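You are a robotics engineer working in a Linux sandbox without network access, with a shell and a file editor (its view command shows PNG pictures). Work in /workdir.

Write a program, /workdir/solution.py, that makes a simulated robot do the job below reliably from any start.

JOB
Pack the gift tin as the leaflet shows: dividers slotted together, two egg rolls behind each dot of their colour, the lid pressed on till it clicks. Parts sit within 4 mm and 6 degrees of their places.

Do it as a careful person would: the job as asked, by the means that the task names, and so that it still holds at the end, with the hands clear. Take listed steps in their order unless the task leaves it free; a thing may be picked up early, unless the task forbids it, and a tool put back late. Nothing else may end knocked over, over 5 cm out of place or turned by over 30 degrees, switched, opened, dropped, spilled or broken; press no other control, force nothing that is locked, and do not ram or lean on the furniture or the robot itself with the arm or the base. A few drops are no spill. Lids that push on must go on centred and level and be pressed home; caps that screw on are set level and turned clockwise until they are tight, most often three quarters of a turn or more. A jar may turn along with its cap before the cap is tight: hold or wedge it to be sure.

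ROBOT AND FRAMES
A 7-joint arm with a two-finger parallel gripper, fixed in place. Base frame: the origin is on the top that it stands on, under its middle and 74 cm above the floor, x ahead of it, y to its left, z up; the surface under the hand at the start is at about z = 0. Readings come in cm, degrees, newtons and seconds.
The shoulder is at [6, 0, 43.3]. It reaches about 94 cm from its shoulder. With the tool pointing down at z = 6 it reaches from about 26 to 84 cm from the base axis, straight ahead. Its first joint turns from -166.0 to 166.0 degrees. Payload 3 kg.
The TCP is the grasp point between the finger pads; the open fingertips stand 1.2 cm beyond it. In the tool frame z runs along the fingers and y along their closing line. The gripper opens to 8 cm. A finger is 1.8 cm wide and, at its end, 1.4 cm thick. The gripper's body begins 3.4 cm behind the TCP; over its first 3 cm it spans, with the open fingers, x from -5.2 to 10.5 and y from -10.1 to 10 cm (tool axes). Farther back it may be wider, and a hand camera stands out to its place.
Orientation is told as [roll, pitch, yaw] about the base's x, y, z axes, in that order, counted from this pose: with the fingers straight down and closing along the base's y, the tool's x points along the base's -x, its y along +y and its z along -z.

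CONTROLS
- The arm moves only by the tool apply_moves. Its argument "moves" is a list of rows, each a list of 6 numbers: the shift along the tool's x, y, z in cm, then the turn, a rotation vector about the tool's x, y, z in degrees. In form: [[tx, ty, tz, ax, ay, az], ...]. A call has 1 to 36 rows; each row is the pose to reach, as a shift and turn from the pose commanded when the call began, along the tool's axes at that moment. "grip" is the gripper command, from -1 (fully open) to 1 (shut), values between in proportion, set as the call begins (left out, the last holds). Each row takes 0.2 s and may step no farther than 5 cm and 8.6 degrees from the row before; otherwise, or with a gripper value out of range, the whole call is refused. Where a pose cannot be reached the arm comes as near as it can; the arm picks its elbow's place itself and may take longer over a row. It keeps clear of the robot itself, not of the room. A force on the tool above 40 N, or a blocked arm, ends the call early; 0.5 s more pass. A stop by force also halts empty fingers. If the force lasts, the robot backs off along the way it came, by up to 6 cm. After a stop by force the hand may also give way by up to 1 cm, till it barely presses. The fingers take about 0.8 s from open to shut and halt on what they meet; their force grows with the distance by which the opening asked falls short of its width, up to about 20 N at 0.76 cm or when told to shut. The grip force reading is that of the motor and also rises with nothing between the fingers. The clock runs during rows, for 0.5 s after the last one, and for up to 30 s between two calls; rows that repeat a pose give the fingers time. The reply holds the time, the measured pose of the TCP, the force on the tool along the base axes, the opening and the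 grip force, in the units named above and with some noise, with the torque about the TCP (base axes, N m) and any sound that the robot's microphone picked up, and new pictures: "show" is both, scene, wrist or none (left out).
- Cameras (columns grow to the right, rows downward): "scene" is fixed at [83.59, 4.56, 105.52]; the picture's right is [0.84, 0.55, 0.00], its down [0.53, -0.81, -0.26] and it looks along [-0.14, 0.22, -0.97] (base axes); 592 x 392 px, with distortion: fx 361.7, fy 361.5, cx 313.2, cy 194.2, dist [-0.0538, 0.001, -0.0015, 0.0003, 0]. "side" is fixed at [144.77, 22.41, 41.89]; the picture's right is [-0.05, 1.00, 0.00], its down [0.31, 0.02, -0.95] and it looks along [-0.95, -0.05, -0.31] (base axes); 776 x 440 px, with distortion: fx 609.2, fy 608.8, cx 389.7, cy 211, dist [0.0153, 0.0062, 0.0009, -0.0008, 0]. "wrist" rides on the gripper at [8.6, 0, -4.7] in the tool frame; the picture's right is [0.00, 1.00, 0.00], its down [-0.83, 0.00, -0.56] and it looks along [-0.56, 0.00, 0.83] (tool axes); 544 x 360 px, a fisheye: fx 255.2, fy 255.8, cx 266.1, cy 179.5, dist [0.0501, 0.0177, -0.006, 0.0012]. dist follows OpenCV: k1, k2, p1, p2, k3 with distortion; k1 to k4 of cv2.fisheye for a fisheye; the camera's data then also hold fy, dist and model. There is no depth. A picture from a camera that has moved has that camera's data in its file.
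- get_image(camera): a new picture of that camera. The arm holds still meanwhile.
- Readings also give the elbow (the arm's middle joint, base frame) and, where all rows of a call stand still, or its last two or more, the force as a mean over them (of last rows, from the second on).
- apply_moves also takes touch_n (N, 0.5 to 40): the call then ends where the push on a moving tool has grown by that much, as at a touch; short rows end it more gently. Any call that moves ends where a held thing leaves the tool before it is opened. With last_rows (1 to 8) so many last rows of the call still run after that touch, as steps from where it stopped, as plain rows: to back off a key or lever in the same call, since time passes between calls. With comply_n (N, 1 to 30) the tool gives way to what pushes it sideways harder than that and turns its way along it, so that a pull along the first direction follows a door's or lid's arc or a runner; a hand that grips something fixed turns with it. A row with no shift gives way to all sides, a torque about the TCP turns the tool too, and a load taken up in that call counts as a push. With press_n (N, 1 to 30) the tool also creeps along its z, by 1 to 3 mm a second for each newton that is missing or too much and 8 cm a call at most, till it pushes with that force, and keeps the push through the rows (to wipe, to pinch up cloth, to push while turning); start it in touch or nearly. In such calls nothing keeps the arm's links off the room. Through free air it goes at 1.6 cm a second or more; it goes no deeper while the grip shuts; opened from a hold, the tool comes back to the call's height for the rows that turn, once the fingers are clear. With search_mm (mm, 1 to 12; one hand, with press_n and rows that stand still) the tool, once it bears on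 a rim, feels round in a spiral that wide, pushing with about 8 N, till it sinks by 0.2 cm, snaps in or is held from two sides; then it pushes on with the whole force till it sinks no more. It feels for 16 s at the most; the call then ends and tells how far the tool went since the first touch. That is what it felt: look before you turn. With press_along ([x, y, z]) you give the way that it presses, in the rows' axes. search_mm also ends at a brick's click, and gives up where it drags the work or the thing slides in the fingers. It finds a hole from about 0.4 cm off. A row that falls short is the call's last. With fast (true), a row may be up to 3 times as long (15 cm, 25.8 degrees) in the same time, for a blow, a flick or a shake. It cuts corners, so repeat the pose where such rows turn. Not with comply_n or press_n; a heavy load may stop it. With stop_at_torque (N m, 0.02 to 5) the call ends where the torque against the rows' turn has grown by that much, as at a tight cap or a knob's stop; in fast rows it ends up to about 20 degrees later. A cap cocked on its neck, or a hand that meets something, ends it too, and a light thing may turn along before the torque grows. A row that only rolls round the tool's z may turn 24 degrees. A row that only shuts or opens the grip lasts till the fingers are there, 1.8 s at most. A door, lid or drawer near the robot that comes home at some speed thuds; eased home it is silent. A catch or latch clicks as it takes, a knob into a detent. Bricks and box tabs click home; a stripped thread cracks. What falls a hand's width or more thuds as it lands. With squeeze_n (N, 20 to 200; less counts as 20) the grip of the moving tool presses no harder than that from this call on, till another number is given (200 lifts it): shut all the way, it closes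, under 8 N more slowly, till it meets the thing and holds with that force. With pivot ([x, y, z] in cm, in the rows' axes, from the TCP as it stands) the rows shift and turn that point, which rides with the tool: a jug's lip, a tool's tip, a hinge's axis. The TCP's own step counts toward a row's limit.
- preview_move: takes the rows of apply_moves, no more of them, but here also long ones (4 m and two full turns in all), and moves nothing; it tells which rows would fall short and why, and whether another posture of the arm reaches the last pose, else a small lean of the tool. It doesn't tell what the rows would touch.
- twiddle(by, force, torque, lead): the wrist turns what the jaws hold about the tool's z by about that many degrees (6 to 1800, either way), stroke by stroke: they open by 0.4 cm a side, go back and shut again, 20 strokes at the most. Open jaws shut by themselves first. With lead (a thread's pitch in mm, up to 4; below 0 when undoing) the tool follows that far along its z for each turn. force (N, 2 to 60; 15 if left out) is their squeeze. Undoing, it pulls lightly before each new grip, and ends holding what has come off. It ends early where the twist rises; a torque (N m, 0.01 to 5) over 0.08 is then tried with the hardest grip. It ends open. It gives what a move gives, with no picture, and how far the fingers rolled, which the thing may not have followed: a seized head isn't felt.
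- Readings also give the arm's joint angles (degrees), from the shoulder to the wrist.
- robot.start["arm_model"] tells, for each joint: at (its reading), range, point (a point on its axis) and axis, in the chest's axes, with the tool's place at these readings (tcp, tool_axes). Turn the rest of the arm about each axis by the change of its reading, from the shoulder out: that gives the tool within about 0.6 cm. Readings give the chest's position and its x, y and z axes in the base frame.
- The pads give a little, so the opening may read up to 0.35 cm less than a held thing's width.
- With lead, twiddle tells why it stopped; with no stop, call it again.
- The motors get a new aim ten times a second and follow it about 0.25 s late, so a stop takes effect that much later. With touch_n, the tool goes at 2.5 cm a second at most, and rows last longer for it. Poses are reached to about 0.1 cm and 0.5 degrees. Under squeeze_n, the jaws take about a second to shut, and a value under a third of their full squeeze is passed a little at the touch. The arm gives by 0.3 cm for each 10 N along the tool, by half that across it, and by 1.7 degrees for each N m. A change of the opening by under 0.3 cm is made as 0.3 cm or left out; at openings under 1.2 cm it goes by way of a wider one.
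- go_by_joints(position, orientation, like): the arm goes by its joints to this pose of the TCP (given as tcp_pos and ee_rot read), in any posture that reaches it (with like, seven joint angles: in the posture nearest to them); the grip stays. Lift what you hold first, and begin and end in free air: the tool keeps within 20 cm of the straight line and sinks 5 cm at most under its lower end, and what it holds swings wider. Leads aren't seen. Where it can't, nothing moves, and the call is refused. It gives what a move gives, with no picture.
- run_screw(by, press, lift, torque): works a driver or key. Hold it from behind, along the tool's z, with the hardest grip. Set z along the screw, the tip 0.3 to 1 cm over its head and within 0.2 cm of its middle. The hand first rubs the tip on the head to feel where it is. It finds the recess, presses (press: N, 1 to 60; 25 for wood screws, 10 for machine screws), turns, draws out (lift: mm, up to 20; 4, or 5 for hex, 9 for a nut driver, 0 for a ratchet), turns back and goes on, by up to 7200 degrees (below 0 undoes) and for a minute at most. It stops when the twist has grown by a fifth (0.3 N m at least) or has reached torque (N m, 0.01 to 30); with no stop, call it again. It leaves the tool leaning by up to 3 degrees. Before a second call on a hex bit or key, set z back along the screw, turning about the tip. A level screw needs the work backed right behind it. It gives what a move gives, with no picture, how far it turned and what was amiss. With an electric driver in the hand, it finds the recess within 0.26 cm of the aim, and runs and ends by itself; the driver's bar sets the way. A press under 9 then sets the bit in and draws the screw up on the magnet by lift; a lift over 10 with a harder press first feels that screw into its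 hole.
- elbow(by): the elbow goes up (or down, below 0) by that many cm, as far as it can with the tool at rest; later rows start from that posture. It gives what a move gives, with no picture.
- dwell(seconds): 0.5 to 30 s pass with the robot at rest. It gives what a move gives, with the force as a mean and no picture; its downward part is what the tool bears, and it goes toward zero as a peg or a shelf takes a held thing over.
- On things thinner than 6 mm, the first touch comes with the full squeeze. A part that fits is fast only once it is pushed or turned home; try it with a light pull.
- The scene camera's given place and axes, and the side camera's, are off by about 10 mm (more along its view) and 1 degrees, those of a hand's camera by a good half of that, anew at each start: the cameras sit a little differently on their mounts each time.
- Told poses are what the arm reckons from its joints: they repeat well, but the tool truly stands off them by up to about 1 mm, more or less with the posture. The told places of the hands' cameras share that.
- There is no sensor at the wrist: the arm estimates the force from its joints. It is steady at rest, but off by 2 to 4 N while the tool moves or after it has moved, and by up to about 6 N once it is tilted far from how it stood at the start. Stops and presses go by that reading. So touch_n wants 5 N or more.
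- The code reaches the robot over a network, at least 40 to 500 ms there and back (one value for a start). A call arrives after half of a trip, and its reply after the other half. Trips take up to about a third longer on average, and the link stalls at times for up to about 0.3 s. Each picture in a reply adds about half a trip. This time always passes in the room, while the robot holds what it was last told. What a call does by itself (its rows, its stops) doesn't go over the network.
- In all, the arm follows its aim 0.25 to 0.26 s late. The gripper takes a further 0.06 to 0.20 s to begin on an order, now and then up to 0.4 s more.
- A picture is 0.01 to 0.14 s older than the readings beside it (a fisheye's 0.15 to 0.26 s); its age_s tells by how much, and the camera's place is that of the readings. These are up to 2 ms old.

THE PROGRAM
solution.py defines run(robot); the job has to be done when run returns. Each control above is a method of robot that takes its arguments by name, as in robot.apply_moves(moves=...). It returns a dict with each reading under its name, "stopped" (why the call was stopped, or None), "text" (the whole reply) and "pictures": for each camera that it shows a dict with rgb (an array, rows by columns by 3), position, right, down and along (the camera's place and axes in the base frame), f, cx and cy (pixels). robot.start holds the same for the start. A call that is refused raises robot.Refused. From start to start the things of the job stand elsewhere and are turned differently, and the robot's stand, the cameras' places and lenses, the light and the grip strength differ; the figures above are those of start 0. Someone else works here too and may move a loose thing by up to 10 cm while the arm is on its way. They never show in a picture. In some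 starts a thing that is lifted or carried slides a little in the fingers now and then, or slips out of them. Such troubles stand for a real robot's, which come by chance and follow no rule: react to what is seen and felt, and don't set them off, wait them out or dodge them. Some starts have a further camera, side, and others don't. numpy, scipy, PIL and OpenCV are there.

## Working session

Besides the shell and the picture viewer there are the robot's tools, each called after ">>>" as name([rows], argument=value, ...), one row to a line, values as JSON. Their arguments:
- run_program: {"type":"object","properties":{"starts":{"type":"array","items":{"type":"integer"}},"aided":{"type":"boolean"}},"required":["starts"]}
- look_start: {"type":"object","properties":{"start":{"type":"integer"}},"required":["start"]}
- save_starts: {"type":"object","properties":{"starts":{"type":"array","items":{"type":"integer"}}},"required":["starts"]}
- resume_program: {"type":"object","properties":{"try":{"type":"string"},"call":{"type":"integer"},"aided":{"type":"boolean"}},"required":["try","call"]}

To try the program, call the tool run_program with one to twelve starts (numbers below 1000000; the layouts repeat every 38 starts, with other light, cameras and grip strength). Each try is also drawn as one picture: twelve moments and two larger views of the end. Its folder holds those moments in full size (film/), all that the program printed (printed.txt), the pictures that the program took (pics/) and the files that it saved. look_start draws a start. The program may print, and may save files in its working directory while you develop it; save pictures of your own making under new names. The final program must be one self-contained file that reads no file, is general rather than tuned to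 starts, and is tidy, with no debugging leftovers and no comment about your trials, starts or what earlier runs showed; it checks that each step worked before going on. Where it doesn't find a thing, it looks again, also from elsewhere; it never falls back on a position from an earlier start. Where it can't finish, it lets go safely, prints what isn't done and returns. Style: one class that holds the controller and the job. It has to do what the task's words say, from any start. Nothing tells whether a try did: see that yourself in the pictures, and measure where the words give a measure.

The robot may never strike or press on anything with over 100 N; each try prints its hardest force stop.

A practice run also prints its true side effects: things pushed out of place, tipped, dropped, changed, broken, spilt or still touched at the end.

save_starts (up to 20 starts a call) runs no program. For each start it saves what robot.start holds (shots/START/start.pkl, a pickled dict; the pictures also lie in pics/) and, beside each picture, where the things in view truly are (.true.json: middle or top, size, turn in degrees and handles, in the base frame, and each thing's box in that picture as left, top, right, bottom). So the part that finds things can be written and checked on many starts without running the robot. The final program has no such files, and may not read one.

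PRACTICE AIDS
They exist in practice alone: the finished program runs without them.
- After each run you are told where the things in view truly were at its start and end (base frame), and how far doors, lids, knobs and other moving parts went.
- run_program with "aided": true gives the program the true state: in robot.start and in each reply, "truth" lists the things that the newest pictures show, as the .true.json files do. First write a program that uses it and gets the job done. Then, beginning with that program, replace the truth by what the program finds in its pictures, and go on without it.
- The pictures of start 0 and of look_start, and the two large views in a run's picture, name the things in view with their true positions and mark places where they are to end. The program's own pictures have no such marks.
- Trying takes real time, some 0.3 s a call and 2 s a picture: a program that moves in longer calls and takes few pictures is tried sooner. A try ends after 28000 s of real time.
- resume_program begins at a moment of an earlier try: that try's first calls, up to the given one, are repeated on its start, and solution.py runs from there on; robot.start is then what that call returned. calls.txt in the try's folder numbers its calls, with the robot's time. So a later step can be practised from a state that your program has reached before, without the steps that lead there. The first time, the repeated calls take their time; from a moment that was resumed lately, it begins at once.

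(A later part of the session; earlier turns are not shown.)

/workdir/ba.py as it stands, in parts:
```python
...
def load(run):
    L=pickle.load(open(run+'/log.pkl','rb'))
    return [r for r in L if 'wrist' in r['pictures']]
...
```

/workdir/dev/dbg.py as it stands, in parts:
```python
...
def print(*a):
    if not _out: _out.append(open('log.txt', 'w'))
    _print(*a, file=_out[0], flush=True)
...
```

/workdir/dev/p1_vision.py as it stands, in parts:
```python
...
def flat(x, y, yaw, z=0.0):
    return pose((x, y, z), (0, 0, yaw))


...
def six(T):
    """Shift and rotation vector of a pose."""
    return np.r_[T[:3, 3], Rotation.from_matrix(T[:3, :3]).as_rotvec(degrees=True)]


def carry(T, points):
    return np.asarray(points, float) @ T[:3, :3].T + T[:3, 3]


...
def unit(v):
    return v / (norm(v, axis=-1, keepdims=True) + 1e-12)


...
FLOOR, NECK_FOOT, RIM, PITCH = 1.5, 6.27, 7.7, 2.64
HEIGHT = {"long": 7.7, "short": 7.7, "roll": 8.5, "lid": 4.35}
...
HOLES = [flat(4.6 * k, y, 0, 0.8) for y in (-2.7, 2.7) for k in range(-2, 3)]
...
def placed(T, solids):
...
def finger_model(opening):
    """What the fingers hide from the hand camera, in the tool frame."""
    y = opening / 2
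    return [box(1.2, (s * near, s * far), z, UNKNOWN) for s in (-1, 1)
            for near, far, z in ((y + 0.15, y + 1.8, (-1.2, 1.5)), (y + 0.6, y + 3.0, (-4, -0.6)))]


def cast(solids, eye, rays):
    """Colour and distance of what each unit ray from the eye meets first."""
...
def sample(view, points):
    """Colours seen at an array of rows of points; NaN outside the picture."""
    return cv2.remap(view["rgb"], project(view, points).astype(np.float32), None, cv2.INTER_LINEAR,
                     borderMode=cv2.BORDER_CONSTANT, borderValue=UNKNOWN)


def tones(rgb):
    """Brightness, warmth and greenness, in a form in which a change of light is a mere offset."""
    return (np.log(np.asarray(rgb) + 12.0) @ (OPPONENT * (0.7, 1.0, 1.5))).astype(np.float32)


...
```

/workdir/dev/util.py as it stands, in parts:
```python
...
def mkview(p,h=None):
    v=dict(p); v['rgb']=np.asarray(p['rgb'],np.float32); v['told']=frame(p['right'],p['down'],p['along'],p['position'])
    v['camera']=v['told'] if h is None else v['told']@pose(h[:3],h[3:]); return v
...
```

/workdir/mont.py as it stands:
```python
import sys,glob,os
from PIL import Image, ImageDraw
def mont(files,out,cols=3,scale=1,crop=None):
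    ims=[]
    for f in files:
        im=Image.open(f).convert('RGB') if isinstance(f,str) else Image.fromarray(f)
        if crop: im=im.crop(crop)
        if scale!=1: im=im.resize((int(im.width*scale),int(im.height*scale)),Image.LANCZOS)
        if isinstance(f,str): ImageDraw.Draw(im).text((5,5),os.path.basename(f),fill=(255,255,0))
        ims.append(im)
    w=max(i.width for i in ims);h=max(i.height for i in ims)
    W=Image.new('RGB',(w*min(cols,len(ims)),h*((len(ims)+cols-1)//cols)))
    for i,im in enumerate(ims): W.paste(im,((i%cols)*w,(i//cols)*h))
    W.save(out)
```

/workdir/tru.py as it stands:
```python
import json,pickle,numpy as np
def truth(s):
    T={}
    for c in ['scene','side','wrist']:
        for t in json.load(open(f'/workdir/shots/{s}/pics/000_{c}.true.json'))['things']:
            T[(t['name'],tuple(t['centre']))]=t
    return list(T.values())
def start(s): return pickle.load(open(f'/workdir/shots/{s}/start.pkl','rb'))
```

```bash
cd /workdir; sed -n 1,420p dev/p3_job.py
```

```text
# ---------------------------------------------------------------- the job

# Jaw openings: on the way to a part, and to let go of it.
JAWS = {"long": (1.8, 1.3), "short": (1.8, 1.3), "roll": (3.4, 3.0), "lid": (8, 8)}
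# How far a thing on the table may be expected to stand off: shifts along its axes, then turns about them.
ON_TABLE = (0.8, 0.8, 0.08, 0.15, 0.15, 3)
CARRY_HEIGHT = 12.5
NAMES = {"long": "long divider", "short": "short divider", "roll": "roll", "lid": "lid"}


class Stuck(Exception):
    """The job cannot go on."""


class GiftTinJob:
    def __init__(self, robot):
        self.robot, self.state = robot, robot.start
        self.lens = np.eye(4)    # the hand camera's true place, from its told one
        self.tie = np.eye(4)     # the tool's pose as the hand camera reckons it, from its told one
        self.opening = self.state["grip_width"]
        self.places = {}         # tin, rack, block, lid, leaflet
        self.ruled_out = []      # spots that only looked like a thing from afar
        self.dots = []
        self.parts = [dict(kind="short" if k else "long", flavour=None, on="rack", at=slot)
                      for k, slot in enumerate(RACK_SLOTS)]
        self.parts += [dict(kind="roll", flavour=None, on="block", at=hole) for hole in HOLES]
        self.parts += [dict(kind="lid", flavour=None, on="lid", at=np.eye(4))]

    # ------------------------------------------------------------ what is where

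    def where(self, part):
        return (self.hand() if part["on"] == "hand" else self.places[part["on"]]) @ part["at"]

    def parts_on(self, name, but=None):
        return [part for part in self.parts if part["on"] == name and part is not but]

    def model(self, name, but=None):
        """A thing's solids in its own frame, with the parts that it holds."""
        solids = {"tin": tin_model, "rack": rack_model, "block": block_model, "leaflet": leaflet_model,
                  "lid": list, "hand": lambda: finger_model(self.state["grip_width"])}[name]()
        if name == "tin":
            solids += dots_model(self.dots)
        for part in self.parts_on(name, but):
            solids += placed(part["at"], part_model(part["kind"], part["flavour"]))
        return solids

    def obstacles(self):
        shapes = {"tin": [(10.3, 4.2, (0, 4)), (6.8, 2.75, (0, RIM)), (200, (36, 60), (0, 150))],
                  "rack": [(8, (-3.5, 10.4), (0, 3.4))], "block": [(12, 5.3, (0, 4))], "lid": [],
                  "leaflet": [(21, (14, 17), (0, 25))]}
        found = [obstacle(T, *shape) for name, T in self.places.items() for shape in shapes[name]]
        if "leaflet" in self.places:
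            found.append(obstacle(self.places["leaflet"] @ LEAFLET_FACE, 21, (0, 30.4), (-3, 0)))
        else:
            found.append(obstacle(pose(), 200, 200, (0, 24)))
        for part in self.parts:
            if part["on"] in self.places:
                (x, y), r = HALF[part["kind"]], 0.5 * (part["kind"] == "roll")
                found.append(obstacle(self.where(part), x - r, y - r, (r, HEIGHT[part["kind"]] - r), r))
        return found

    # ------------------------------------------------------------ moving

    def joints(self):
        return np.array(self.state["joint angles"], float)

    def told_hand(self):
        T = pose(self.state["tcp_pos"])
        T[:3, :3] = Rotation.from_euler("xyz", self.state["ee_rot"], degrees=True).as_matrix()
        return T @ pose(turn=(0, 180, 0))

    def hand(self):
        return self.tie @ self.told_hand()

    def rows(self, goal, step=3.0, lead=(0, 0, 0)):
        """Rows that bring the tool's point lead to where it lies at goal; tiny turns are left out."""
        hand = self.hand()
        turn = six(inv(hand) @ goal)[3:]
        turn *= norm(turn) > 0.45
        shift = (carry(goal, lead) - carry(hand @ pose(turn=turn), lead)) @ hand[:3, :3]
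        n = int(np.clip(np.ceil(max(norm(shift) / step, norm(turn) / 7)), 1, 35))
        return [(np.r_[shift, turn] * min(k + 1, n) / n).tolist() for k in range(n + 1)]

    def move(self, goal, step=3.0, lead=(0, 0, 0), **options):
        """Goes straight to goal; tells whether nothing stopped the arm."""
        self.state = self.robot.apply_moves(moves=self.rows(goal, step, lead), **options)
        return not self.state["stopped"]

    def settle(self, goal, lead=(0, 0, 0), within=0.05):
        """Goes to goal and corrects until the point lead is there."""
        for k in range(4):
            if not self.move(goal, 0.6 if k else 2.0, lead):
                return False
            if norm((carry(goal, lead) - carry(self.hand(), lead))[:2]) < within:
                break
        return norm(carry(goal, lead) - carry(self.hand(), lead)) < 0.3

    def in_reach(self, *goals):
        """Whether the arm, from its present posture, can follow straight lines through these poses."""
        rows = [self.rows(goal)[-1] for goal in goals]
        return "would fall short" not in self.robot.preview_move(moves=rows)

    def rest(self, **options):
        self.state = self.robot.apply_moves(moves=[[0] * 6], **options)
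        return self.state

    def jaws(self, opening):
        if opening != self.opening:
            self.rest(grip=1 - opening / 4)
            self.opening = opening

    def grip(self, kind):
        """Shuts on a part. A roll is brittle: the jaws stop just short of it and then make their least step."""
        if kind != "roll":
            self.rest(grip=1, squeeze_n=20 if kind == "lid" else 200)
            self.opening = self.rest()["grip_width"]
            return
        self.jaws(2.08)
        for _ in range(2):
            if self.state["grip_width"] > 1.93:
                self.jaws(self.state["grip_width"] - 0.21)

    def holding(self, kind):
        width, force = self.state["grip_width"], self.state["gripper_force"]
        if kind != "roll":
            return 5.3 < width < 6.2 if kind == "lid" else 0.06 < width < 0.45
        if force < 0.9:
            force = np.mean([self.rest()["gripper_force"] for _ in range(3)])
        return force > 0.35 and 1.6 < width < 2.1

    def stances(self, low, high):
        """Costs and joint angles of unlike postures at pose high from which the arm gets down to low."""
        a, b = postures(low), postures(high)
        if len(a) == 0 or len(b) == 0:
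            return []
        change = np.abs(b[:, None] - a).max(2)
        cost = (strain(a) + (change / 50) ** 2).min(1) + strain(b) + np.abs(b - self.joints()).max(1) / 150
        obstacles = self.obstacles()
        cost[np.minimum(arm_gaps(b, obstacles), arm_gaps(a, obstacles)[change.argmin(1)]) < 1.0] = np.inf
        found = []
        while len(found) < 3 and np.isfinite(cost.min()):
            k = cost.argmin()
            found.append((cost[k] + len(found), b[k]))
            cost[np.abs(b - b[k]).max(1) < 30] = np.inf
        return found

    def route(self, goal):
        """Postures that lead to the posture goal, with ample room if that can be had; None if none do."""
        obstacles = self.obstacles()
        balls = [HAND_BALLS, finger_balls(self.opening)]
        for part in self.parts_on("hand"):
            balls.append(np.c_[carry(part["at"], part_balls(part["kind"])[:, :3]), part_balls(part["kind"])[:, 3]])

        def gap(q):
            return np.minimum(hand_gaps(links(q)[2], np.vstack(balls), obstacles), arm_gaps(q, obstacles))

        def detours(q):
            T = links(q)[2][0]
            outward = unit((T[:3, 3] - SHOULDER) * (1, 1, 0))
            found = [(0, [])]
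            for up, out in ((5, 0), (5, 8), (12, 0), (12, -10), (12, 14), (22, 8), (26, -5)):
                near = postures(pose(outward * out + (0, 0, up)) @ T)
                if len(near):
                    found.append((np.hypot(up, out) + 4, [near[norm(near - q, axis=1).argmin()]]))
            return found

        start = self.joints()
        ends = gap([start, goal])
        pairs = sorted(itertools.product(detours(start), detours(goal)), key=lambda p: p[0][0] + p[1][0])
        best = (0.0, None)
        for (_, first), (_, last) in pairs:
            stops = [start, *first, *last, goal]
            path = np.vstack([between(a, b) for a, b in zip(stops, stops[1:])])
            points = links(path)[2][:, :3, 3]
            gone = np.r_[0, np.cumsum(norm(np.diff(points, axis=0), axis=1))]
            least, ample = [np.minimum(most, np.minimum(ends[0] + gone * slope, ends[1] + (gone[-1] - gone) * slope) - 0.6)
                            for most, slope in ((2.0, 0.06), (5.5, 0.2))]
            room = gap(path)
            if (room > ample).all():
                return stops[1:]
            if (room > least).all() and 10 + (room - ample).min() > best[0]:
                best = (10 + (room - ample).min(), stops[1:])
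        return best[1]

    def swing(self, goal):
        """Goes by the joints to the posture goal, in pieces short enough for the robot to accept."""
        share = 1.0
        for _ in range(24):
            path = between(self.joints(), self.joints() + share * (goal - self.joints()))
            tools = links(path)[2]
            points = tools[:, :3, 3]
            bulge = norm(points - np.linspace(points[0], points[-1], len(points)), axis=1).max()
            if bulge > 14 or points[:, 2].min() < min(points[0, 2], points[-1, 2]) - 3.5:
                share /= 2
                continue
            turn = Rotation.from_matrix((tools[-1] @ pose(turn=(0, 180, 0)))[:3, :3]).as_euler("xyz", degrees=True)
            try:
                self.state = self.robot.go_by_joints(position=points[-1].tolist(), orientation=turn.tolist(),
                                                     like=path[-1].tolist())
            except self.robot.Refused:
                if np.abs(path[-1] - path[0]).max() > 20:
                    share /= 2
                    continue
                if share < 1 or not self.in_reach(tools[-1]):
                    return False
                self.move(tools[-1])
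            if self.state["stopped"] or norm(self.state["tcp_pos"] - points[-1]) > 1.0:
                return False
            if share == 1:
                return True
            share = min(2 * share, 1.0)
        return False

    def travel(self, goal):
        stops = self.route(goal)
        return stops is not None and all(self.swing(q) for q in stops)

    # ------------------------------------------------------------ looking

    def view(self, picture):
        told = frame(picture["right"], picture["down"], picture["along"], picture["position"])
        return dict(picture, rgb=np.asarray(picture["rgb"], np.float32), told=told, camera=told, hidden=[])

    def look(self):
        """A picture from the hand camera, taken at rest."""
        view = self.view(self.rest(show="wrist")["pictures"]["wrist"])
        self.tie = view["told"] @ inv(MOUNT) @ inv(self.told_hand())
        return dict(view, camera=view["told"] @ self.lens, hidden=placed(self.hand(), self.model("hand")))

    def look_at(self, point, yaws, distance, tilts=(0, 12, 25), aside=0.0):
        """A picture of a point from the handiest of these directions; None if there is none."""
        back = -carry(MOUNT, (aside, 0, distance))
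        tools = [downward(point, yaw, tilt) @ pose(back) for yaw in yaws for tilt in tilts]
        room = hand_gaps(tools, np.vstack([HAND_BALLS, finger_balls(self.opening)]), self.obstacles())
        ways = [way for T, gap in zip(tools, room) if gap > 3 for way in self.stances(T, T)]
        for cost, q in sorted(ways, key=lambda way: way[0])[:4]:
            if self.travel(q):
                return self.look()
        return None

    def spot(self, view):
        """Notes the rough places of the things that are still missing and that this picture shows."""
        eye = view["camera"][:3, 3]
        span = max(0.13 * eye[2], 8)
        ticks = np.arange(-40, 111, 2 * span), np.arange(-110, 111, 2 * span)
        spots = [p for p in itertools.product(*ticks) if norm(p) < 100 + span and norm(p - eye[:2]) < 1.3 * eye[2]]
        for name, least, z, turn in (("block", 0.68, 4, 180), ("rack", 0.76, 3, 360), ("tin", 0.55, 4, 180),
                                     ("leaflet", 0.56, 8, 360), ("lid", 0.55, 4, 180)):
            if name in self.places or {"leaflet": "tin", "lid": "leaflet"}.get(name, name) not in [*self.places, name]:
                continue
            if name == "leaflet":
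                sides = [self.places["tin"] @ flat(0, 0, a) @ flat(x, 21, 0) for a in (0, 180) for x in (-11, 11)]
                tiles = [(T[:2, 3], heading(T) + np.arange(-24, 25, 8)) for T in sides]
                found = scan(view, self.model(name), tiles, 12, 1.0, z)
            else:
                found = scan(view, self.model(name), [(p, np.arange(0, turn, 15)) for p in spots], span, 0.5, z)
            for likeness, T in found:
                taken = [P for other, P in self.places.items() if other != "leaflet"]
                taken += [P for other, P in self.ruled_out if other == name]
                printed = name == "lid" and np.isfinite(cast(
                    placed(self.places["leaflet"], leaflet_model()), eye, unit(carry(T, [(0, 0, z)]) - eye))[1][0])
                if likeness > least and not printed and all(norm((P - T)[:2, 3]) > 7 for P in taken):
                    self.places[name] = T
                    break

    def survey(self):
        """Looks from one high pose after another until every thing has a place."""
        for azimuth in (None, 20, 75, -35, 50, -10, 105, -70):
            if len(self.places) == 5:
                return
            if azimuth is not None:
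                point = carry(flat(SHOULDER[0], 0, azimuth), (45, 0, 0))
                view = self.look_at(point, [azimuth], 56, (12, 20))
                if view is None:
                    continue
            self.spot(self.view(self.robot.get_image(camera="scene")["pictures"]["scene"]))
            if azimuth is not None:
                self.spot(view)
        if len(self.places) < 5:
            raise Stuck("not found: " + ", ".join({"tin", "rack", "block", "lid", "leaflet"} - set(self.places)))

    def track(self, name, view, span=0.0):
        """Measures a thing's pose anew in a hand camera's picture; tells whether it was found."""
        solids, T = self.model(name), self.places[name]
        if span:
            yaws = heading(T) + np.arange(0, 360 if name == "rack" else 180, 10) - 90
            likeness, T = search(view, solids, T[:2, 3], span, yaws)
            _, T = search(view, solids, T[:2, 3], 1.5, heading(T) + np.arange(-6, 7, 3), 0.4)
        T, share = fit(view, solids, T, ON_TABLE, others=view["hidden"])
        if share < 0.38:
            return False
        self.places[name] = T if name == "tin" else flat(T[0, 3], T[1, 3], heading(T), T[2, 3])
        return True

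    def inspect(self, name, yaws=range(0, 360, 30)):
        """Finds a thing from near by, where it was last seen or, failing that, anywhere; gives the picture."""
        for _ in range(4):
            self.survey()
            point = carry(self.places[name], (0, 3.5 * (name == "rack"), 4))
            for distance in (27, 34):
                view = self.look_at(point, yaws, distance, (-10, 0, 12, 25))
                if view and self.track(name, view, 12):
                    return view
                yaws = heading(self.hand()) + np.array([-90, -60, 0, 60, 90])
            self.ruled_out.append((name, self.places.pop(name)))
        raise Stuck(f"the {name} was not found")

    def calibrate(self):
        """Looks at the tin from all round; from that, finds it and how the hand camera sits on its mount."""
        for _ in range(3):
            self.survey()
            views, matches, tin = [], [], self.places["tin"]
            for yaw, tilt, aside in ((0, 25, 5), (90, 0, -5), (135, 15, 6), (180, 25, -5), (270, 0, 5), (315, 15, -6)):
                view = self.look_at(carry(tin, (0, 0, 5)), heading(tin) + yaw + np.array([-15, 0, 15]), 24, [tilt], aside)
                if view is None:
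                    continue
                likeness, T = search(view, tin_model(), tin[:2, 3], 6, heading(tin) + np.arange(-12, 13, 3), 0.4)
                T, share = fit(view, tin_model(), T, (1, 1, 1, 1, 1, 3), (7, 4, 2), view["hidden"])
                if likeness > 0.55 and share > 0.45:
                    tin = flat(T[0, 3], T[1, 3], heading(T))
                    views.append(view)
                    matches.append(match_edges(view, tin_model(), T, 2, view["hidden"]))
                elif not views:
                    break
            if len(views) >= 4:
                break
            self.ruled_out.append(("tin", self.places.pop("tin")))
            self.places.pop("leaflet")
        else:
            raise Stuck("the tin was not found")

        def tin_poses(x):
            return [pose(slack) @ tin @ flat(*x[6:9]) for slack in x[9:].reshape(-1, 3)]

        x, doubt = np.zeros(9 + 3 * len(views)), np.r_[[1.5] * 6, 2, 2, 3, [0.03] * 3 * len(views)]
        for scale in (30, 4, 1, 0.8):
            x = solve(lambda v: np.concatenate([misses(view, match, T, view["told"] @ pose(v[:3], v[3:6]))
                                                for view, match, T in zip(views, matches, tin_poses(v))]),
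                      np.concatenate([match[3] for match in matches]), doubt, x, scale)
            self.lens = pose(x[:3], x[3:6])
            views = [dict(view, camera=view["told"] @ self.lens) for view in views]
            if scale == 1:
                matches = [match_edges(view, tin_model(), T, 1.5, view["hidden"]) for view, T in zip(views, tin_poses(x))]
        self.places["tin"] = tin @ flat(*x[6:9])
        return views

    def read_dots(self, views):
        """Finds the tin's front and the flavour of each dot on it."""
        readings = []
        for view, turn in itertools.product(views, (0, 180)):
            T = self.places["tin"] @ flat(0, 0, turn)
            if unit(carry(inv(T), view["camera"][:3, 3]) - DOTS[2])[1] < -0.25:
                patch = [(u, 0, v) for u in (-0.3, 0, 0.3) for v in (-0.3, 0, 0.3)]
                colours = np.median(sample(view, carry(T, DOTS[:, None] + patch)), 1)
                if np.isfinite(colours).all():
                    readings.append((*name_flavours(colours), T))
        if not readings or min(r[1] for r in readings) > 0.3:
            raise Stuck("the dots on the tin could not be read")
        self.dots, _, self.places["tin"] = min(readings, key=lambda r: r[1])

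    def ring_colours(self, view, rolls):
        """The colours of these rolls' top rings; NaN for those that are mostly hidden."""
        t = np.arange(24) * np.pi / 12
        ring = np.stack([0.76 * np.cos(t), 0.76 * np.sin(t), 0 * t + HEIGHT["roll"]], 1)
        points, eye = np.array([carry(self.where(roll), ring) for roll in rolls]), view["camera"][:3, 3]
        colours = sample(view, points)
        hidden = np.isfinite(cast(view["hidden"], eye, unit(points - eye).reshape(-1, 3))[1]).reshape(len(rolls), -1)
        clear = ~hidden & np.isfinite(colours[..., 0])
        return np.array([np.percentile(c[k], 65, axis=0) if k.mean() > 0.9 else UNKNOWN for c, k in zip(colours, clear)])

    def read_rolls(self):
        """Tells the flavour of each roll in the block, from as many sides as that takes."""
        rolls, seen = self.parts_on("block"), []
        for turn in (0, 60, -60, 120, 180):
            yaws = heading(self.hand()) + turn + np.arange(-20, 21, 20) if seen else range(0, 360, 30)
            seen.append(self.ring_colours(self.inspect("block", yaws), rolls))
            if np.isfinite(seen).any(0).all():
                flavours, misfit = name_flavours(np.nanmedian(seen, 0))
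                if misfit < 0.3 + 0.02 * len(seen):
                    for roll, flavour in zip(rolls, flavours):
                        roll["flavour"] = flavour
                    return
        raise Stuck("the rolls' flavours could not be told")

    def track_leaflet(self, views):
        for view in views:
            T = self.places["leaflet"]
            likeness, T = search(view, leaflet_model(), T[:2, 3], 10, heading(T) + np.arange(-20, 21, 4), 0.8, 6)
            T, share = fit(view, leaflet_model(), T, (1, 1, 0.05, 0.1, 0.1, 3), (8, 4, 3), view["hidden"])
            if likeness > 0.5:
                self.places["leaflet"] = T
                return

    # ------------------------------------------------------------ taking and setting parts

    def grasps(self, kind):
        """Pairs of a cost and a tool pose in the part's frame; deep grasps are the safer ones."""
        if kind == "roll":
            return [(abs(tilt) / 15 + z - 7, downward((0, 0, z), yaw, tilt))
                    for yaw in range(0, 360, 15) for tilt in (0, 12, 22, 30, 38, 46) for z in (7.0, 8.0)[:1 + (tilt > 0)]]
        if kind == "lid":
            return [(abs(tilt) / 8 + abs(x) / 2 + abs(z - 2.9) + abs(roll) / 2, downward((x, 0, z), yaw, tilt, roll))
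                    for yaw in (0, 180) for tilt in (0, 12) for x in (-3.5, -2, 0, 2, 3.5) for z in (2.9, 3.6)
                    for roll in (-14, -7, 0, 7, 14)]
        tilts = (0, 10, 18) if kind == "long" else (-20, -10, 0, 12, 22, 30, 36, 42, 48, 55, 65)
        return [(abs(tilt) / 25 + 1.5 * (z - 6.2) + abs(x), downward((x, 0, z), yaw, tilt)) for yaw in (0, 180)
                for tilt in tilts for z in (6.2, 7.1, 7.7) for x in ((0,) if kind == "long" else (-1.6, 0, 1.6))]

    def seat_options(self, kind, seat):
        """The ways in which a part may stand in its seat."""
        turns = {"roll": range(0, 360, 15), "lid": (0,)}.get(kind, (0, 180))
        return [seat @ flat(0, 0, turn) for turn in turns]

    def release_lift(self, kind, grasp):
        """How far over its seat a part is let go, so that the fingertips keep above what is in the tin."""
        if kind in ("long", "lid"):
            return 0.0
        dip = 1.2 * abs(grasp[2, 2]) + 0.9 * abs(grasp[2, 0])
        return HEIGHT[kind] + 0.25 + dip - grasp[2, 3]
```

```bash
cd /workdir; sed -n '421,$p' dev/p3_job.py
```

```text
    def ways(self, lows, lifts, costs, fingers):
        """Of these tool poses, those that can be reached from above: index and posture over it, best first."""
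        obstacles = self.obstacles()
        found = []
        for k, (low, lift) in enumerate(zip(lows, lifts)):
            column = [raised(low, z) for z in np.linspace(0, lift, 4)]
            gap = hand_gaps(column, HAND_BALLS, obstacles).min()
            if gap > 0.2 and (fingers is None or hand_gaps(column, finger_balls(fingers), obstacles).min() > 0.1):
                a, b = postures(low), postures(column[-1])
                if len(a) and len(b):
                    extra = costs[k] + 4 * max(1.2 - gap, 0)
                    found.append((extra + strain(a).min() + (strain(b) + np.abs(b - self.joints()).max(1) / 150).min(),
                                  k, column[-1]))
        spare = []
        for _, k, high in sorted(found, key=lambda way: way[0]):
            stances = [(k, q) for _, q in self.stances(lows[k], high)]
            yield from stances[:1]
            spare += stances[1:]
        yield from spare

    def ways_in(self, kind, grasp, seat):
        """Ways to bring a part, held by this grasp, to its seat: its pose there and the posture over it."""
        seats, lift = self.seat_options(kind, seat), self.release_lift(kind, grasp)
        lows = [raised(self.places["tin"] @ S @ grasp, lift) for S in seats]
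        for k, q in self.ways(lows, [CARRY_HEIGHT - seat[2, 3] - lift] * len(lows), [0] * len(lows), None):
            yield seats[k], q

    def take(self, part, seat):
        """Takes a part from its place and lifts it; it stays noted there if it has moved or is missed."""
        kind, name = part["kind"], part["on"]
        costs, grasps = zip(*self.grasps(kind))
        source, lift = self.where(part), CARRY_HEIGHT - 1.0 - part["at"][2, 3]
        self.jaws(JAWS[kind][0])
        ways = self.ways([source @ G for G in grasps], [lift] * len(grasps), costs, self.opening)
        for k, q in itertools.islice(((k, q) for k, q in ways if next(self.ways_in(kind, grasps[k], seat), None)), 16):
            grasp = grasps[k]
            if self.travel(q) and self.in_reach(source @ grasp, raised(source @ grasp, lift)):
                break
        else:
            raise Stuck(f"there is no way to reach a {NAMES[kind]}")
        view = self.look()
        if not self.track(name, view) or norm((self.where(part) - source)[:2, 3]) > 1.0:
            if not self.track(name, view, 12):
                self.inspect(name)
            return
        goal = self.where(part) @ grasp
        if not (self.settle(raised(goal, HEIGHT[kind] - grasp[2, 3] + 2.2), within=0.1)
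                and self.move(goal, 0.5, touch_n=8) and self.settle(goal)):
            self.move(raised(self.hand(), lift))
            return
        at = inv(self.hand()) @ self.where(part)
        if kind == "roll":
            at = at @ flat(0, 0, heading(inv(self.where(part)) @ self.hand() @ pose(turn=(0, 180, 0))))
        across = np.array((0, np.sign(at[1, 1]), 0))
        part["home"] = (name, part["at"])
        self.grip(kind)
        part.update(on="hand", at=frame(np.cross(across, at[:3, 2]), across, at[:3, 2] * (1, 0, 1), at[:3, 3] * (1, 0, 1)))
        top = raised(self.hand(), lift)
        if not (self.holding(kind) and self.move(raised(self.hand(), 3.5), 0.5) and self.move(top, 1.5)
                and self.holding(kind)):
            self.jaws(JAWS[kind][0])
            part["on"] = None
            self.move(top)

    def in_hand(self, part, view):
        """Measures how a part sits in the fingers; gives how far it has slid up in them, if it plainly has."""
        kind = part["kind"]
        pads = pose(inv(part["at"])[:3, 3])
        solids = placed(inv(pads), part_model(kind, part["flavour"]))
        others = placed(self.hand(), self.model("hand", part)) + placed(self.places["tin"], self.model("tin"))
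        before = self.where(part) @ pads
        if kind == "lid":
            T, share = fit(view, solids, before, (0.5, 0.2, 0.6, 1.0, 6, 1.0), others=others)
            sure = share > 0.35
        else:
            T, kept = fit(view, solids, before, (0.02, 0.2, 0.02, 1.0, 0.2, 1.0), (3, 1.5), others)
            sure = kept > 0.35
            if kind == "roll":
                fits = [fit(view, solids, T @ pose((0, 0, z), (0, turn, 0)), (0.1, 0.1, 0.6, 0.5, 4, 0.1), (5, 2.5, 1.5), others)
                        for z, turn in ((0, 0), (-0.8, 0), (-1.6, 0), (0.8, 0), (1.6, 0), (0, -8), (0, 8))]
                slid, share = max(fits, key=lambda found: found[1])
                if share > max(kept + 0.2, 0.5):
                    T, sure = slid, True
        if not sure:
            return 0.0
        part["at"] = inv(self.hand()) @ T @ inv(pads)
        return (T - before)[2, 3]

    def lower(self, part, S):
        """Lowers the held part into the seat S; tells whether it went in."""
        kind = part["kind"]
        grasp, foot = inv(part["at"]), part["at"][:3, 3]
        goal = self.places["tin"] @ S @ grasp
        mouth = {"long": RIM, "lid": RIM}.get(kind, 9.2) - S[2, 3]
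        last = self.release_lift(kind, grasp)
        if not self.settle(raised(goal, 11.0 - S[2, 3]), foot):
            return False
        for height in (mouth + 0.4, mouth - 1.0, (mouth - 1.0 + last) / 2, last):
            if not self.move(raised(goal, height), 0.4, foot, touch_n=7):
                depth = mouth - (self.where(part) - self.places["tin"] @ S)[2, 3]
                return self.holding(kind) and depth > {"lid": 0.5, "long": 3.0}.get(kind, 2.5)
            if kind == "roll" and height == mouth - 1.0 and self.in_hand(part, self.look()) > 0.5:
                return False
        return self.holding(kind)

    def put(self, part, seat):
        """Carries the held part to the tin, lowers it into its seat and lets go."""
        kind = part["kind"]
        for S, q in itertools.islice(self.ways_in(kind, inv(part["at"]), seat), 8):
            low = raised(self.places["tin"] @ S @ inv(part["at"]), self.release_lift(kind, inv(part["at"])))
            if self.travel(q) and self.in_reach(low) or not self.holding(kind):
                break
        else:
            raise Stuck(f"there is no way to bring a {NAMES[kind]} to the tin")
        above = self.hand()
        for aside in (0, 0, 0.5, -0.5, 1.0, -1.0):
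            if not self.holding(kind):
                break
            view = self.look()
            if not self.track("tin", view):
                self.track("tin", view, 12)
            self.in_hand(part, view)
            if self.lower(part, S @ flat(aside * (0.4 if kind == "roll" else 1), 0, 0)):
                self.jaws(JAWS[kind][1])
                part.update(on="tin", at=S)
                self.move(raised(self.hand(), (above - self.hand())[2, 3]), 2.0)
                return
            self.move(raised(self.hand(), (above - self.hand())[2, 3]), 1.0)
        if self.holding(kind):
            raise Stuck(f"a {NAMES[kind]} does not go into its place")
        part["on"] = None

    def height_over(self, part, view):
        """How far a part stands over its noted place in a picture; None if it is not seen there."""
        kind, name = part["kind"], part["on"]
        others = view["hidden"] + placed(self.places[name], self.model(name, part))
        top = pose((0, 0, HEIGHT[kind]))
        solids, T = placed(inv(top), part_model(kind, part["flavour"])), self.where(part) @ top
        play = 0.15 if kind == "roll" else 0.04
        fits = [fit(view, solids, raised(T, z), (play, play, 1, 1, 1, 1), (4, 2), others) for z in (0, 0.8, 1.6, 2.4)]
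        found, share = max(fits, key=lambda found: found[1] - 0.04 * abs((found[0] - T)[2, 3]))
        return (found - T)[2, 3] if share > 0.35 else None

    def view_of(self, part):
        """A picture that shows a part's top well, with the thing that holds it measured anew."""
        point = carry(self.where(part), (0, 0, HEIGHT[part["kind"]] - 1))
        view = self.look_at(point, heading(self.where(part)) + np.array([45, 135, 225, 315]), 20) or self.look()
        if not self.track(part["on"], view):
            self.track(part["on"], view, 12)
        return view

    def press(self, point, force):
        """Presses down on a point with the shut fingertips; tells whether they got down to it."""
        self.jaws(0)
        lows = [downward(point + (0, 0, 1.2), heading(self.places["tin"]) + yaw) for yaw in range(0, 360, 45)]
        for k, q in itertools.islice(self.ways(lows, [6] * len(lows), [0] * len(lows), None), 6):
            if self.travel(q) and self.in_reach(lows[k]):
                self.look()
                self.settle(raised(lows[k], 4), within=0.1)
                self.move(raised(lows[k], -1.2), 0.25, touch_n=force)
                height = (self.hand() - lows[k])[2, 3]
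                self.move(raised(lows[k], 6), 2.0)
                return abs(height) < 0.3
        raise Stuck("there is no way to press on the tin")

    def seated(self, part):
        """Whether a part that was let go sits in its seat; one that stands proud is pressed home."""
        kind = part["kind"]
        top = carry(self.where(part), (0, 0, HEIGHT[kind]))
        if kind == "lid":
            return any(self.press(top, force) for force in (32, 38))
        height = self.height_over(part, self.look()) if kind == "roll" else None
        if height is None or height > 0.7:
            height = self.height_over(part, self.view_of(part))
        if height is None:
            part["on"] = None
            return False
        return height < (0.7 if kind == "roll" else 0.3) or self.press(top, 8) and kind != "roll"

    def recover(self, part):
        """Finds a part that has left the fingers."""
        self.jaws(JAWS[part["kind"]][0])
        part["on"], part["at"] = part["home"]
        if part["kind"] == "lid":
            self.inspect("lid")
        elif self.height_over(part, self.view_of(part)) is None:
            part["on"] = None
            raise Stuck(f"a {NAMES[part['kind']]} was lost")

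    def pack(self, part, seat):
        """Brings a part into its seat, going on from wherever a mishap leaves it."""
        for _ in range(16):
            if part["on"] is None:
                self.recover(part)
            elif part["on"] == "hand":
                self.put(part, seat)
            elif part["on"] != "tin":
                self.take(part, seat)
            elif self.seated(part):
                return
        raise Stuck(f"a {NAMES[part['kind']]} could not be seated")

    def work(self):
        views = self.calibrate()
        self.read_dots(views)
        self.track_leaflet(views)
        self.inspect("rack")
        long, *shorts = self.parts_on("rack")
        self.pack(long, flat(0, 0, 0, FLOOR))
        shorts.sort(key=lambda part: -norm((self.where(part)[:3, 3] - SHOULDER)[:2]))
        for k, part in enumerate(shorts):
            self.pack(part, flat((k - 1.5) * PITCH, 0, 90, FLOOR))
        self.read_rolls()
        for flavour in FLAVOURS:
            x = (self.dots.index(flavour) - 2) * 2.63
            for y, part in zip((1.3, -1.3), [p for p in self.parts_on("block") if p["flavour"] == flavour]):
                self.pack(part, flat(x, y, 0, FLOOR))
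        view = self.inspect("lid")
        self.track_leaflet([view])
        lid = self.places["lid"]
        band = np.array([(x, y, HEIGHT["lid"]) for x in np.linspace(-4.8, 4.8, 40) for y in np.linspace(0.2, 1.3, 6)])
        bright = [np.nanmean(sample(view, carry(lid @ flat(0, 0, a), band[None]))) for a in (0, 180)]
        self.places["lid"] = lid @ flat(0, 0, 180 * int(np.argmax(bright)))
        self.pack(self.parts[-1], flat(0, 0, 0, 6.2))

    def run(self):
        try:
            self.work()
        except Stuck as trouble:
            print("Not done:", trouble)


def run(robot):
    GiftTinJob(robot).run()
```

```bash
cd /workdir; cat dev/r3.py dev/r7.py dev/sum.sh dev/t9.py dev/util.py dev/slide.py; ls runs; ls runs/022* | head -30; nproc
```

```text
from util import *
class R: pass
def restore(run,n):
    L=[r for r in pickle.load(open('/workdir/runs/'+run+'/log.pkl','rb')) if r['n']<=n][-1]
    T=[r for r in pickle.load(open('/workdir/runs/'+run+'/trace.pkl','rb')) if r['n']<=n][-1]
    r=R(); r.start=T; j=GiftTinJob(r); j.places=L['places']; j.parts=L['parts']; j.lens=L['lens']; j.dots=L['dots']; j.opening=0; return j
if __name__=='__main__':
  for run,n,kind in (('008_start30',94,'short'),('008_start24',96,'short'),('008_start1',129,'short'),('008_start27',30,'long')):
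    j=restore(run,n); P=min([p for p in j.parts if p['kind']==kind],key=lambda p:norm((j.where(p)-j.hand())[:2,3]))
    at=inv(j.hand())@raised(j.where(P),9.8); P.update(on='hand',at=at)
    print(run,j.joints().round(),six(j.places['tin']))
    k=len(j.parts_on('tin'))-1
    for S,q in j.ways_in(kind,inv(at),flat((k-1.5)*PITCH,0,90,FLOOR) if kind=='short' else flat(0,0,0,FLOOR)):
        st=j.route(q); print('  goal',q.round(), 'route',None if st is None else [s.round().tolist() for s in st[:-1]])
        if st is not None:
            path=between(j.joints(),st[0]); e,w,T=links(path); print(np.c_[path,T[:,:3,3],np.degrees(np.arccos(-T[:,2,2]))][::max(1,len(path)//6)].round())
from r3 import *
def crop(run,n,mode):
    r=[x for x in pickle.load(open('/workdir/runs/'+run+'/log.pkl','rb')) if x['n']==n][0]
    j=restore(run,n); j.tie=r['hand']@inv(j.told_hand()); v=mkview(r['pic'],six(r['lens']))
    P=j.parts_on('hand')[0] if mode=='h' else [p for p in j.parts_on('tin') if p['kind']==mode][-1]
    others=placed(j.hand(),j.model('hand',P))+placed(j.places['tin'],j.model('tin',P))
    im=draw(v,part_model(P['kind'],P['flavour']),j.where(P),3,22,others); return im[:520,:330]
ims=[crop(*a) for a in (('022_start11',194,'h'),('022_start24',236,'h'),('022_start27',216,'h'),('022_start27',220,'h'),('022_start3',203,'roll'),('022_start3',205,'roll'))]
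H=max(i.shape[0] for i in ims)
cv2.imwrite('/workdir/v/h.png',np.hstack([np.pad(i,((0,H-i.shape[0]),(0,4),(0,0))) for i in ims])[...,::-1])
#!/bin/bash
cd /workdir
for d in runs/$1*; do echo "== $d refusals $(grep -c REFUSED $d/log.txt) $(cat $d/hang.txt | head -3 | tr '\n' ' ')"; grep -E "Not done|Error|RECOVER|LOWER F|PRESS|stopped|blocked|no route|taken [^h]|False|None \[0" $d/log.txt | grep -v "TAKE" | cut -c1-${2:-170} | head -${3:-9}; done
cd dev; timeout 200 python slide.py "$1*" | cut -c1-700
from util import *
class R: pass
def mkjob(s):
    r=R(); r.start=start(s); j=GiftTinJob(r); j.places=dict(LAY[s]); j.state=dict(j.state); return j
def sim(s):
    j=mkjob(s); out=[]; t=time.time()
    def go(q):
        st=j.route(q)
        if st is None: return None
        j.state['joint angles']=q; T=links(q)[2][0]; j.state['tcp_pos']=T[:3,3]; j.state['ee_rot']=Rotation.from_matrix((T@pose(turn=(0,180,0)))[:3,:3]).as_euler('xyz',degrees=True); return len(st)
    long,*shorts=j.parts_on('rack'); shorts.sort(key=lambda part: -norm((j.where(part)[:3, 3] - SHOULDER)[:2]))
    seq=[(long,flat(0,0,0,FLOOR))]+[(p,flat((k-1.5)*PITCH,0,90,FLOOR)) for k,p in enumerate(shorts)]
    for p,f in zip(j.parts_on('block'),ARR): p['flavour']=f
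    for i,f in enumerate(FLAVOURS):
        seq+=[(p,flat((i-2)*2.63,y,0,FLOOR)) for y,p in zip((1.3,-1.3),[p for p in j.parts if p['flavour']==f])]
    seq.append((j.parts[-1],flat(0,0,0,6.2)))
    for part,seat in seq:
        kind=part['kind']; costs,grasps=zip(*j.grasps(kind)); source,lift=j.where(part),CARRY_HEIGHT-1.0-part['at'][2,3]; j.opening=JAWS[kind][0]
        for k,q in j.ways([source@G for G in grasps],[lift]*len(grasps),costs,j.opening):
            if next(j.ways_in(kind,grasps[k],seat),None) and (n:=go(q)): break
        else: out.append(kind+':FAIL'); part.update(on='tin',at=seat); continue
        G=grasps[k]; gap=hand_gaps([source@G],HAND_BALLS,j.obstacles())[0]; st=max(strain(q)[0],strain(postures(source@G)).min())
        at=inv(G)
        if kind=='roll': at=at@flat(0,0,heading(G@pose(turn=(0,180,0))))
        part.update(on='hand',at=at); j.opening={'roll':1.9,'lid':5.8}.get(kind,0.2)
        for S,q in j.ways_in(kind,inv(at),seat):
            if (m:=go(q)): break
        else: out.append(kind+':NOPUT'); part.update(on='tin',at=seat); continue
        part.update(on='tin',at=S); tilt=np.degrees(np.arcsin(G[2,0]))
        if gap<0.6 or st>4 or abs(G[0,3])>0.1 or strain(q)[0]>3: out.append('%s t%.0f g%.1f s%.1f/%.1f n%d%d'%(kind[0]+kind[1],tilt,gap,st,strain(q)[0],n,m)+' x%.0f z%.1f'%(G[0,3],G[2,3]))
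    print(s,'%.0fs'%(time.time()-t),' | '.join(out),flush=True)
if __name__=='__main__':
    for s in sys.argv[1:]: sim(int(s))
import sys,pickle,time
sys.path[:0]=['/workdir','/workdir/dev']
import glob as _g
for _f in sorted(_g.glob('/workdir/dev/p[0-9]_*.py')): exec(compile(open(_f).read(),_f,'exec'))
from mont import mont
from tru import truth,start
np.set_printoptions(precision=2,suppress=True,linewidth=200)
def mkview(p,h=None):
    v=dict(p); v['rgb']=np.asarray(p['rgb'],np.float32); v['told']=frame(p['right'],p['down'],p['along'],p['position'])
    v['camera']=v['told'] if h is None else v['told']@pose(h[:3],h[3:]); return v
def logs(run,cam='wrist'):
    return [r for r in pickle.load(open('/workdir/runs/'+run+'/log.pkl','rb')) if cam in r['pictures']]
H0=np.array([0.01,-0.64,-0.63,0.38,0.35,0.01])
def draw(view,solids,T,s=3,pad=15,others=(),reach=1.5):
    match=match_edges(view,solids,T,reach,others)
    im=cv2.resize(np.clip(view['rgb']*1.2,0,255).astype(np.uint8),None,fx=s,fy=s,interpolation=cv2.INTER_CUBIC)
    uv=project(view,carry(T,match[0])); m=misses(view,match,T)
    for (u,v),w,e in zip(uv,match[3],m):
        c=(0,0,255) if w<0.3 else (0,255,0) if abs(e)<0.5 else (255,255,0) if abs(e)<1 else (255,0,0)
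        cv2.circle(im,(int((u+.5)*s*16-8),int((v+.5)*s*16-8)),16,c,-1,cv2.LINE_AA,4)
    if not len(uv): return im
    a=np.maximum(uv.min(0)-pad,0).astype(int)*s;b=(uv.max(0)+pad).astype(int)*s
    return im[a[1]:b[1],a[0]:b[0]]
ARR=['green tea','plain','strawberry','black sesame','cocoa','cocoa','black sesame','plain','green tea','strawberry']
LAY={**pickle.load(open('/workdir/dev/lay0.pkl','rb')),**pickle.load(open('/workdir/dev/lay1.pkl','rb'))}
from util import *
import glob
def hand(r):
    T=pose(r['tcp_pos']); T[:3,:3]=Rotation.from_euler('xyz',r['ee_rot'],degrees=True).as_matrix(); return T@pose(turn=(0,180,0))
def report(run):
    T=pickle.load(open(run+'/trace.pkl','rb')); prev=None; out=[]
    for r in T:
        if 'truth' not in r: continue
        H=hand(r); w=r['grip_width']
        key='divider' if w<0.5 else 'roll' if 1.6<w<2.0 else 'lid' if 5.3<w<6.2 else None
        if r['args'].get('grip') is not None or key is None: prev=None
        if key is None: continue
        c=[t for t in r['truth'] if key in t['name']]
        if prev is None:
            if r['args'].get('grip') is None or not c: continue
            t=min(c,key=lambda t:norm(np.array(t['centre'])-H[:3,3]))
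            if norm(np.array(t['centre'])-H[:3,3])<5.5 and r['gripper_force']>0.3: prev=(t['name'],carry(inv(H),t['centre']))
            continue
        c=[carry(inv(H),t['centre']) for t in c if t['name']==prev[0]]
        if not c: continue
        p=min(c,key=lambda p:norm(p-prev[1]))
        if norm(p-prev[1])>0.25: out.append('#%d %s %s z%.0f d%s w%.2f/%.1f %s'%(r['n'],prev[0][:9],r['name'][:5],H[2,3],(p-prev[1]).round(1),w,r['gripper_force'],(r['stopped'] or '')[:30])); prev=(prev[0],p) if norm(p-prev[1])<3 else None
    print(run.split('/')[-1],len(T),' | '.join(out))
for pat in sys.argv[1:]:
    for run in sorted(glob.glob('/workdir/runs/'+pat)):
        try: report(run)
        except FileNotFoundError: print(run,'no trace')
003_start4
004_start0
005_start0
006_start0
007_start0
008_start1
008_start11
008_start24
008_start25
008_start27
008_start30
008_start36
008_start9
009_start25
010_start25
011_start25
012_start25
013_start25
013_start36
014_start25
015_start25
015_start36
016_start30
017_start24
018_start24
019_start11
019_start19
019_start25
019_start27
019_start30
019_start8
020_start25
021_start25
022_start11
022_start16
022_start24
022_start27
022_start3
022_start30
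022_start31
022_start37
runs/022_start11:
calls.txt
film
film.png
hang.txt
log.pkl
log.txt
pics
printed.txt
solution.py
trace.pkl

runs/022_start16:
calls.txt
film
film.png
hang.txt
log.pkl
log.txt
pics
printed.txt
solution.py
trace.pkl

runs/022_start24:
calls.txt
film
film.png
hang.txt
log.pkl
2
```

```bash
cd /workdir/dev; cat > r8.py <<'E'
from util import *
import glob
tiles=[]
g=np.arange(-2,2.01,0.05); U,V=np.meshgrid(g,g)
for run in sorted(glob.glob('/workdir/runs/022*'))+['/workdir/runs/008_start36']:
    try: L=pickle.load(open(run+'/log.pkl','rb'))
    except Exception as e: print(run,e); continue
    prev=0
    for r in L:
        R=[p for p in r['parts'] if p['kind']=='roll' and p['on']=='tin']
        if len(R)>prev and not any(p['on']=='hand' for p in r['parts']):
            v=mkview(r['pic'],six(r['lens']))
            new=[p for p in R if not any(np.allclose(p['at'],a) for a in seen)] if prev else R
            for p in new:
                W=r['places']['tin']@p['at']; c=carry(W,(0,0,8.5))
                im=sample(v,c+np.stack([U,-V,0*U],-1)); im=np.nan_to_num(im)
                im=cv2.resize(np.clip(im*1.3,0,255).astype(np.uint8),None,fx=1.6,fy=1.6)
                cv2.putText(im,run[-2:]+' %d'%r['n'],(2,12),0,0.4,(255,255,0))
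                tiles.append(im)
            prev=len(R); seen=[p['at'] for p in R]
print(len(tiles))
n=10
while len(tiles)%n: tiles.append(tiles[0]*0)
cv2.imwrite('/workdir/v/h.png',np.vstack([np.hstack(tiles[i:i+n]) for i in range(0,len(tiles),n)])[...,::-1])
E
timeout 120 python r8.py
```

```text
25
```

View /workdir/v/h.png

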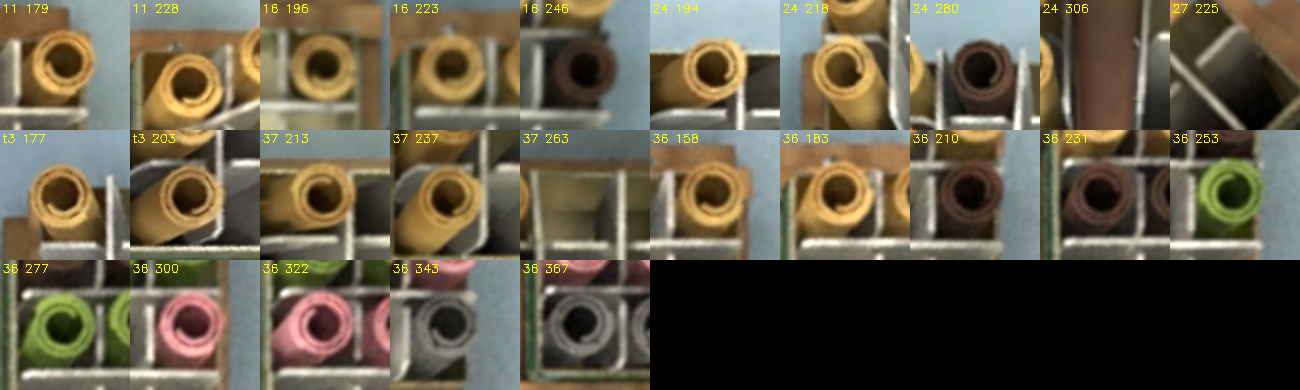

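```bash
cd /workdir/dev; cat > r9.py <<'E'
from util import *
import glob
def ring_contrast(view, T):
    t = np.arange(16) * np.pi / 8
    circle = np.stack([np.cos(t), np.sin(t), 0 * t], 1)
    shifts = np.array([(x, y, 0) for x in np.arange(-0.5, 0.51, 0.1) for y in np.arange(-0.5, 0.51, 0.1)])
    ring, hole = [tones(sample(view, carry(T, shifts[:, None] + r * circle + (0, 0, HEIGHT["roll"]))))[..., 0] for r in (0.7, 0.22)]
    c = np.percentile(ring, 20, axis=1) - np.percentile(hole, 70, axis=1)
    return c.max()
pos=[];neg=[]
for run in sorted(glob.glob('/workdir/runs/022*'))+['/workdir/runs/008_start36']:
    L=pickle.load(open(run+'/log.pkl','rb'))
    for r in L:
        if not r['dots'] or any(p['on']=='hand' for p in r['parts']): continue
        v=mkview(r['pic'],six(r['lens'])); eye=v['camera'][:3,3]
        tr=[t for t in r['truth'] if 'egg roll' in t['name'] and 'block' not in t['name']]
        seats=[('tin',r['places']['tin']@flat(k*2.63,y,0,FLOOR)) for k in range(-2,3) for y in (1.3,-1.3)]
        if r['parts'][5]['flavour']: seats+=[('block',r['places']['block']@h) for h in HOLES]
        hid=placed(r['hand'],finger_model(r['state']['grip_width']))
        for name,W in seats:
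            top=carry(W,(0,0,8.5)); d=norm(top-eye); 
            if d>26 or unit(eye-top)[2]<0.6: continue
            pts=top+np.array([(x,y,0) for x in (-1.2,0,1.2) for y in (-1.2,0,1.2)])
            if np.isfinite(cast(hid,eye,unit(pts-eye))[1]).any(): continue
            c=ring_contrast(v,W)
            if not np.isfinite(c): continue
            near=[t for t in tr if norm(t['centre']-carry(W,(0,0,4.25)))<0.7]
            (pos if near else neg).append((round(float(c),2),run[-2:],r['n'],name,round(d),round(unit(eye-top)[2],2),near[0]['name'][:5] if near else ''))
print(len(pos),sorted(pos)[:25]); print(len(neg),sorted(neg)[::-1][:25])
print(np.percentile([p[0] for p in pos],[1,5,25,50]),np.percentile([p[0] for p in neg],[50,90,95,99]))
E
timeout 300 python r9.py
```

```text
271 [(-0.05, '24', 308, 'tin', 20, np.float64(0.95), 'cocoa'), (-0.04, '24', 306, 'tin', 19, np.float64(0.81), 'cocoa'), (-0.02, '36', 395, 'tin', 17, np.float64(0.72), 'cocoa'), (-0.02, '36', 399, 'tin', 13, np.float64(0.94), 'black'), (-0.01, '36', 395, 'tin', 13, np.float64(0.94), 'black'), (-0.01, '36', 399, 'tin', 13, np.float64(0.95), 'black'), (0.01, '36', 395, 'tin', 15, np.float64(0.8), 'green'), (0.01, '36', 395, 'tin', 16, np.float64(0.8), 'green'), (0.01, '36', 399, 'tin', 14, np.float64(0.88), 'straw'), (0.01, '36', 399, 'tin', 15, np.float64(0.8), 'green'), (0.01, '36', 399, 'tin', 17, np.float64(0.72), 'cocoa'), (0.01, '36', 399, 'tin', 17, np.float64(0.72), 'cocoa'), (0.02, '36', 395, 'tin', 13, np.float64(0.95), 'black'), (0.02, '36', 395, 'tin', 14, np.float64(0.88), 'straw'), (0.02, '36', 395, 'tin', 14, np.float64(0.88), 'straw'), (0.02, '36', 399, 'tin', 14, np.float64(0.88), 'straw'), (0.03, '36', 395, 'tin', 17, np.float64(0.72), 'cocoa'), (0.04, '36', 399, 'tin', 15, np.float64(0.8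), 'green'), (0.35, '24', 311, 'tin', 26, np.float64(0.65), 'plain'), (0.38, '24', 222, 'block', 19, np.float64(0.83), 'straw'), (0.41, 't3', 153, 'block', 18, np.float64(0.86), 'straw'), (0.42, '24', 222, 'block', 20, np.float64(0.78), 'black'), (0.42, 't3', 153, 'block', 20, np.float64(0.78), 'black'), (0.43, '24', 222, 'block', 17, np.float64(0.89), 'cocoa'), (0.49, '37', 237, 'tin', 17, np.float64(0.8), 'plain')]
717 [(0.62, '11', 230, 'tin', 19, np.float64(0.98), ''), (0.6, '11', 228, 'tin', 19, np.float64(0.9), ''), (0.49, '11', 230, 'tin', 19, np.float64(0.98), ''), (0.44, '37', 239, 'tin', 20, np.float64(0.94), ''), (0.42, '27', 227, 'tin', 20, np.float64(0.96), ''), (0.39, '11', 230, 'tin', 19, np.float64(0.97), ''), (0.37, '37', 239, 'tin', 19, np.float64(0.95), ''), (0.37, '27', 160, 'tin', 19, np.float64(0.98), ''), (0.36, '27', 227, 'tin', 20, np.float64(0.99), ''), (0.36, '27', 189, 'tin', 19, np.float64(0.98), ''), (0.35, '37', 265, 'tin', 19, np.float64(0.96), ''), (0.34, '27', 227, 'tin', 21, np.float64(0.95), ''), (0.33, '27', 189, 'tin', 19, np.float64(0.97), ''), (0.32, '27', 131, 'tin', 19, np.float64(0.98), ''), (0.3, '36', 158, 'tin', 17, np.float64(0.99), ''), (0.3, '27', 227, 'tin', 20, np.float64(0.98), ''), (0.29, 't3', 121, 'tin', 17, np.float64(0.97), ''), (0.29, '27', 131, 'tin', 19, np.float64(0.97), ''), (0.27, 't3', 69, 'tin', 18, np.float64(0.99), ''), (0.26, '36', 281, 'block', 18, np.float64(1.0), ''), (0.26, '16', 227, 'block', 16, np.float64(1.0), ''), (0.25, 't3', 177, 'tin', 16, np.float64(0.96), ''), (0.25, '37', 265, 'tin', 19, np.float64(0.99), ''), (0.25, '37', 265, 'tin', 19, np.float64(0.95), ''), (0.25, '27', 160, 'tin', 19, np.float64(0.97), '')]
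[-0.02  0.02  0.6   0.68] [0.03 0.17 0.22 0.37]
```

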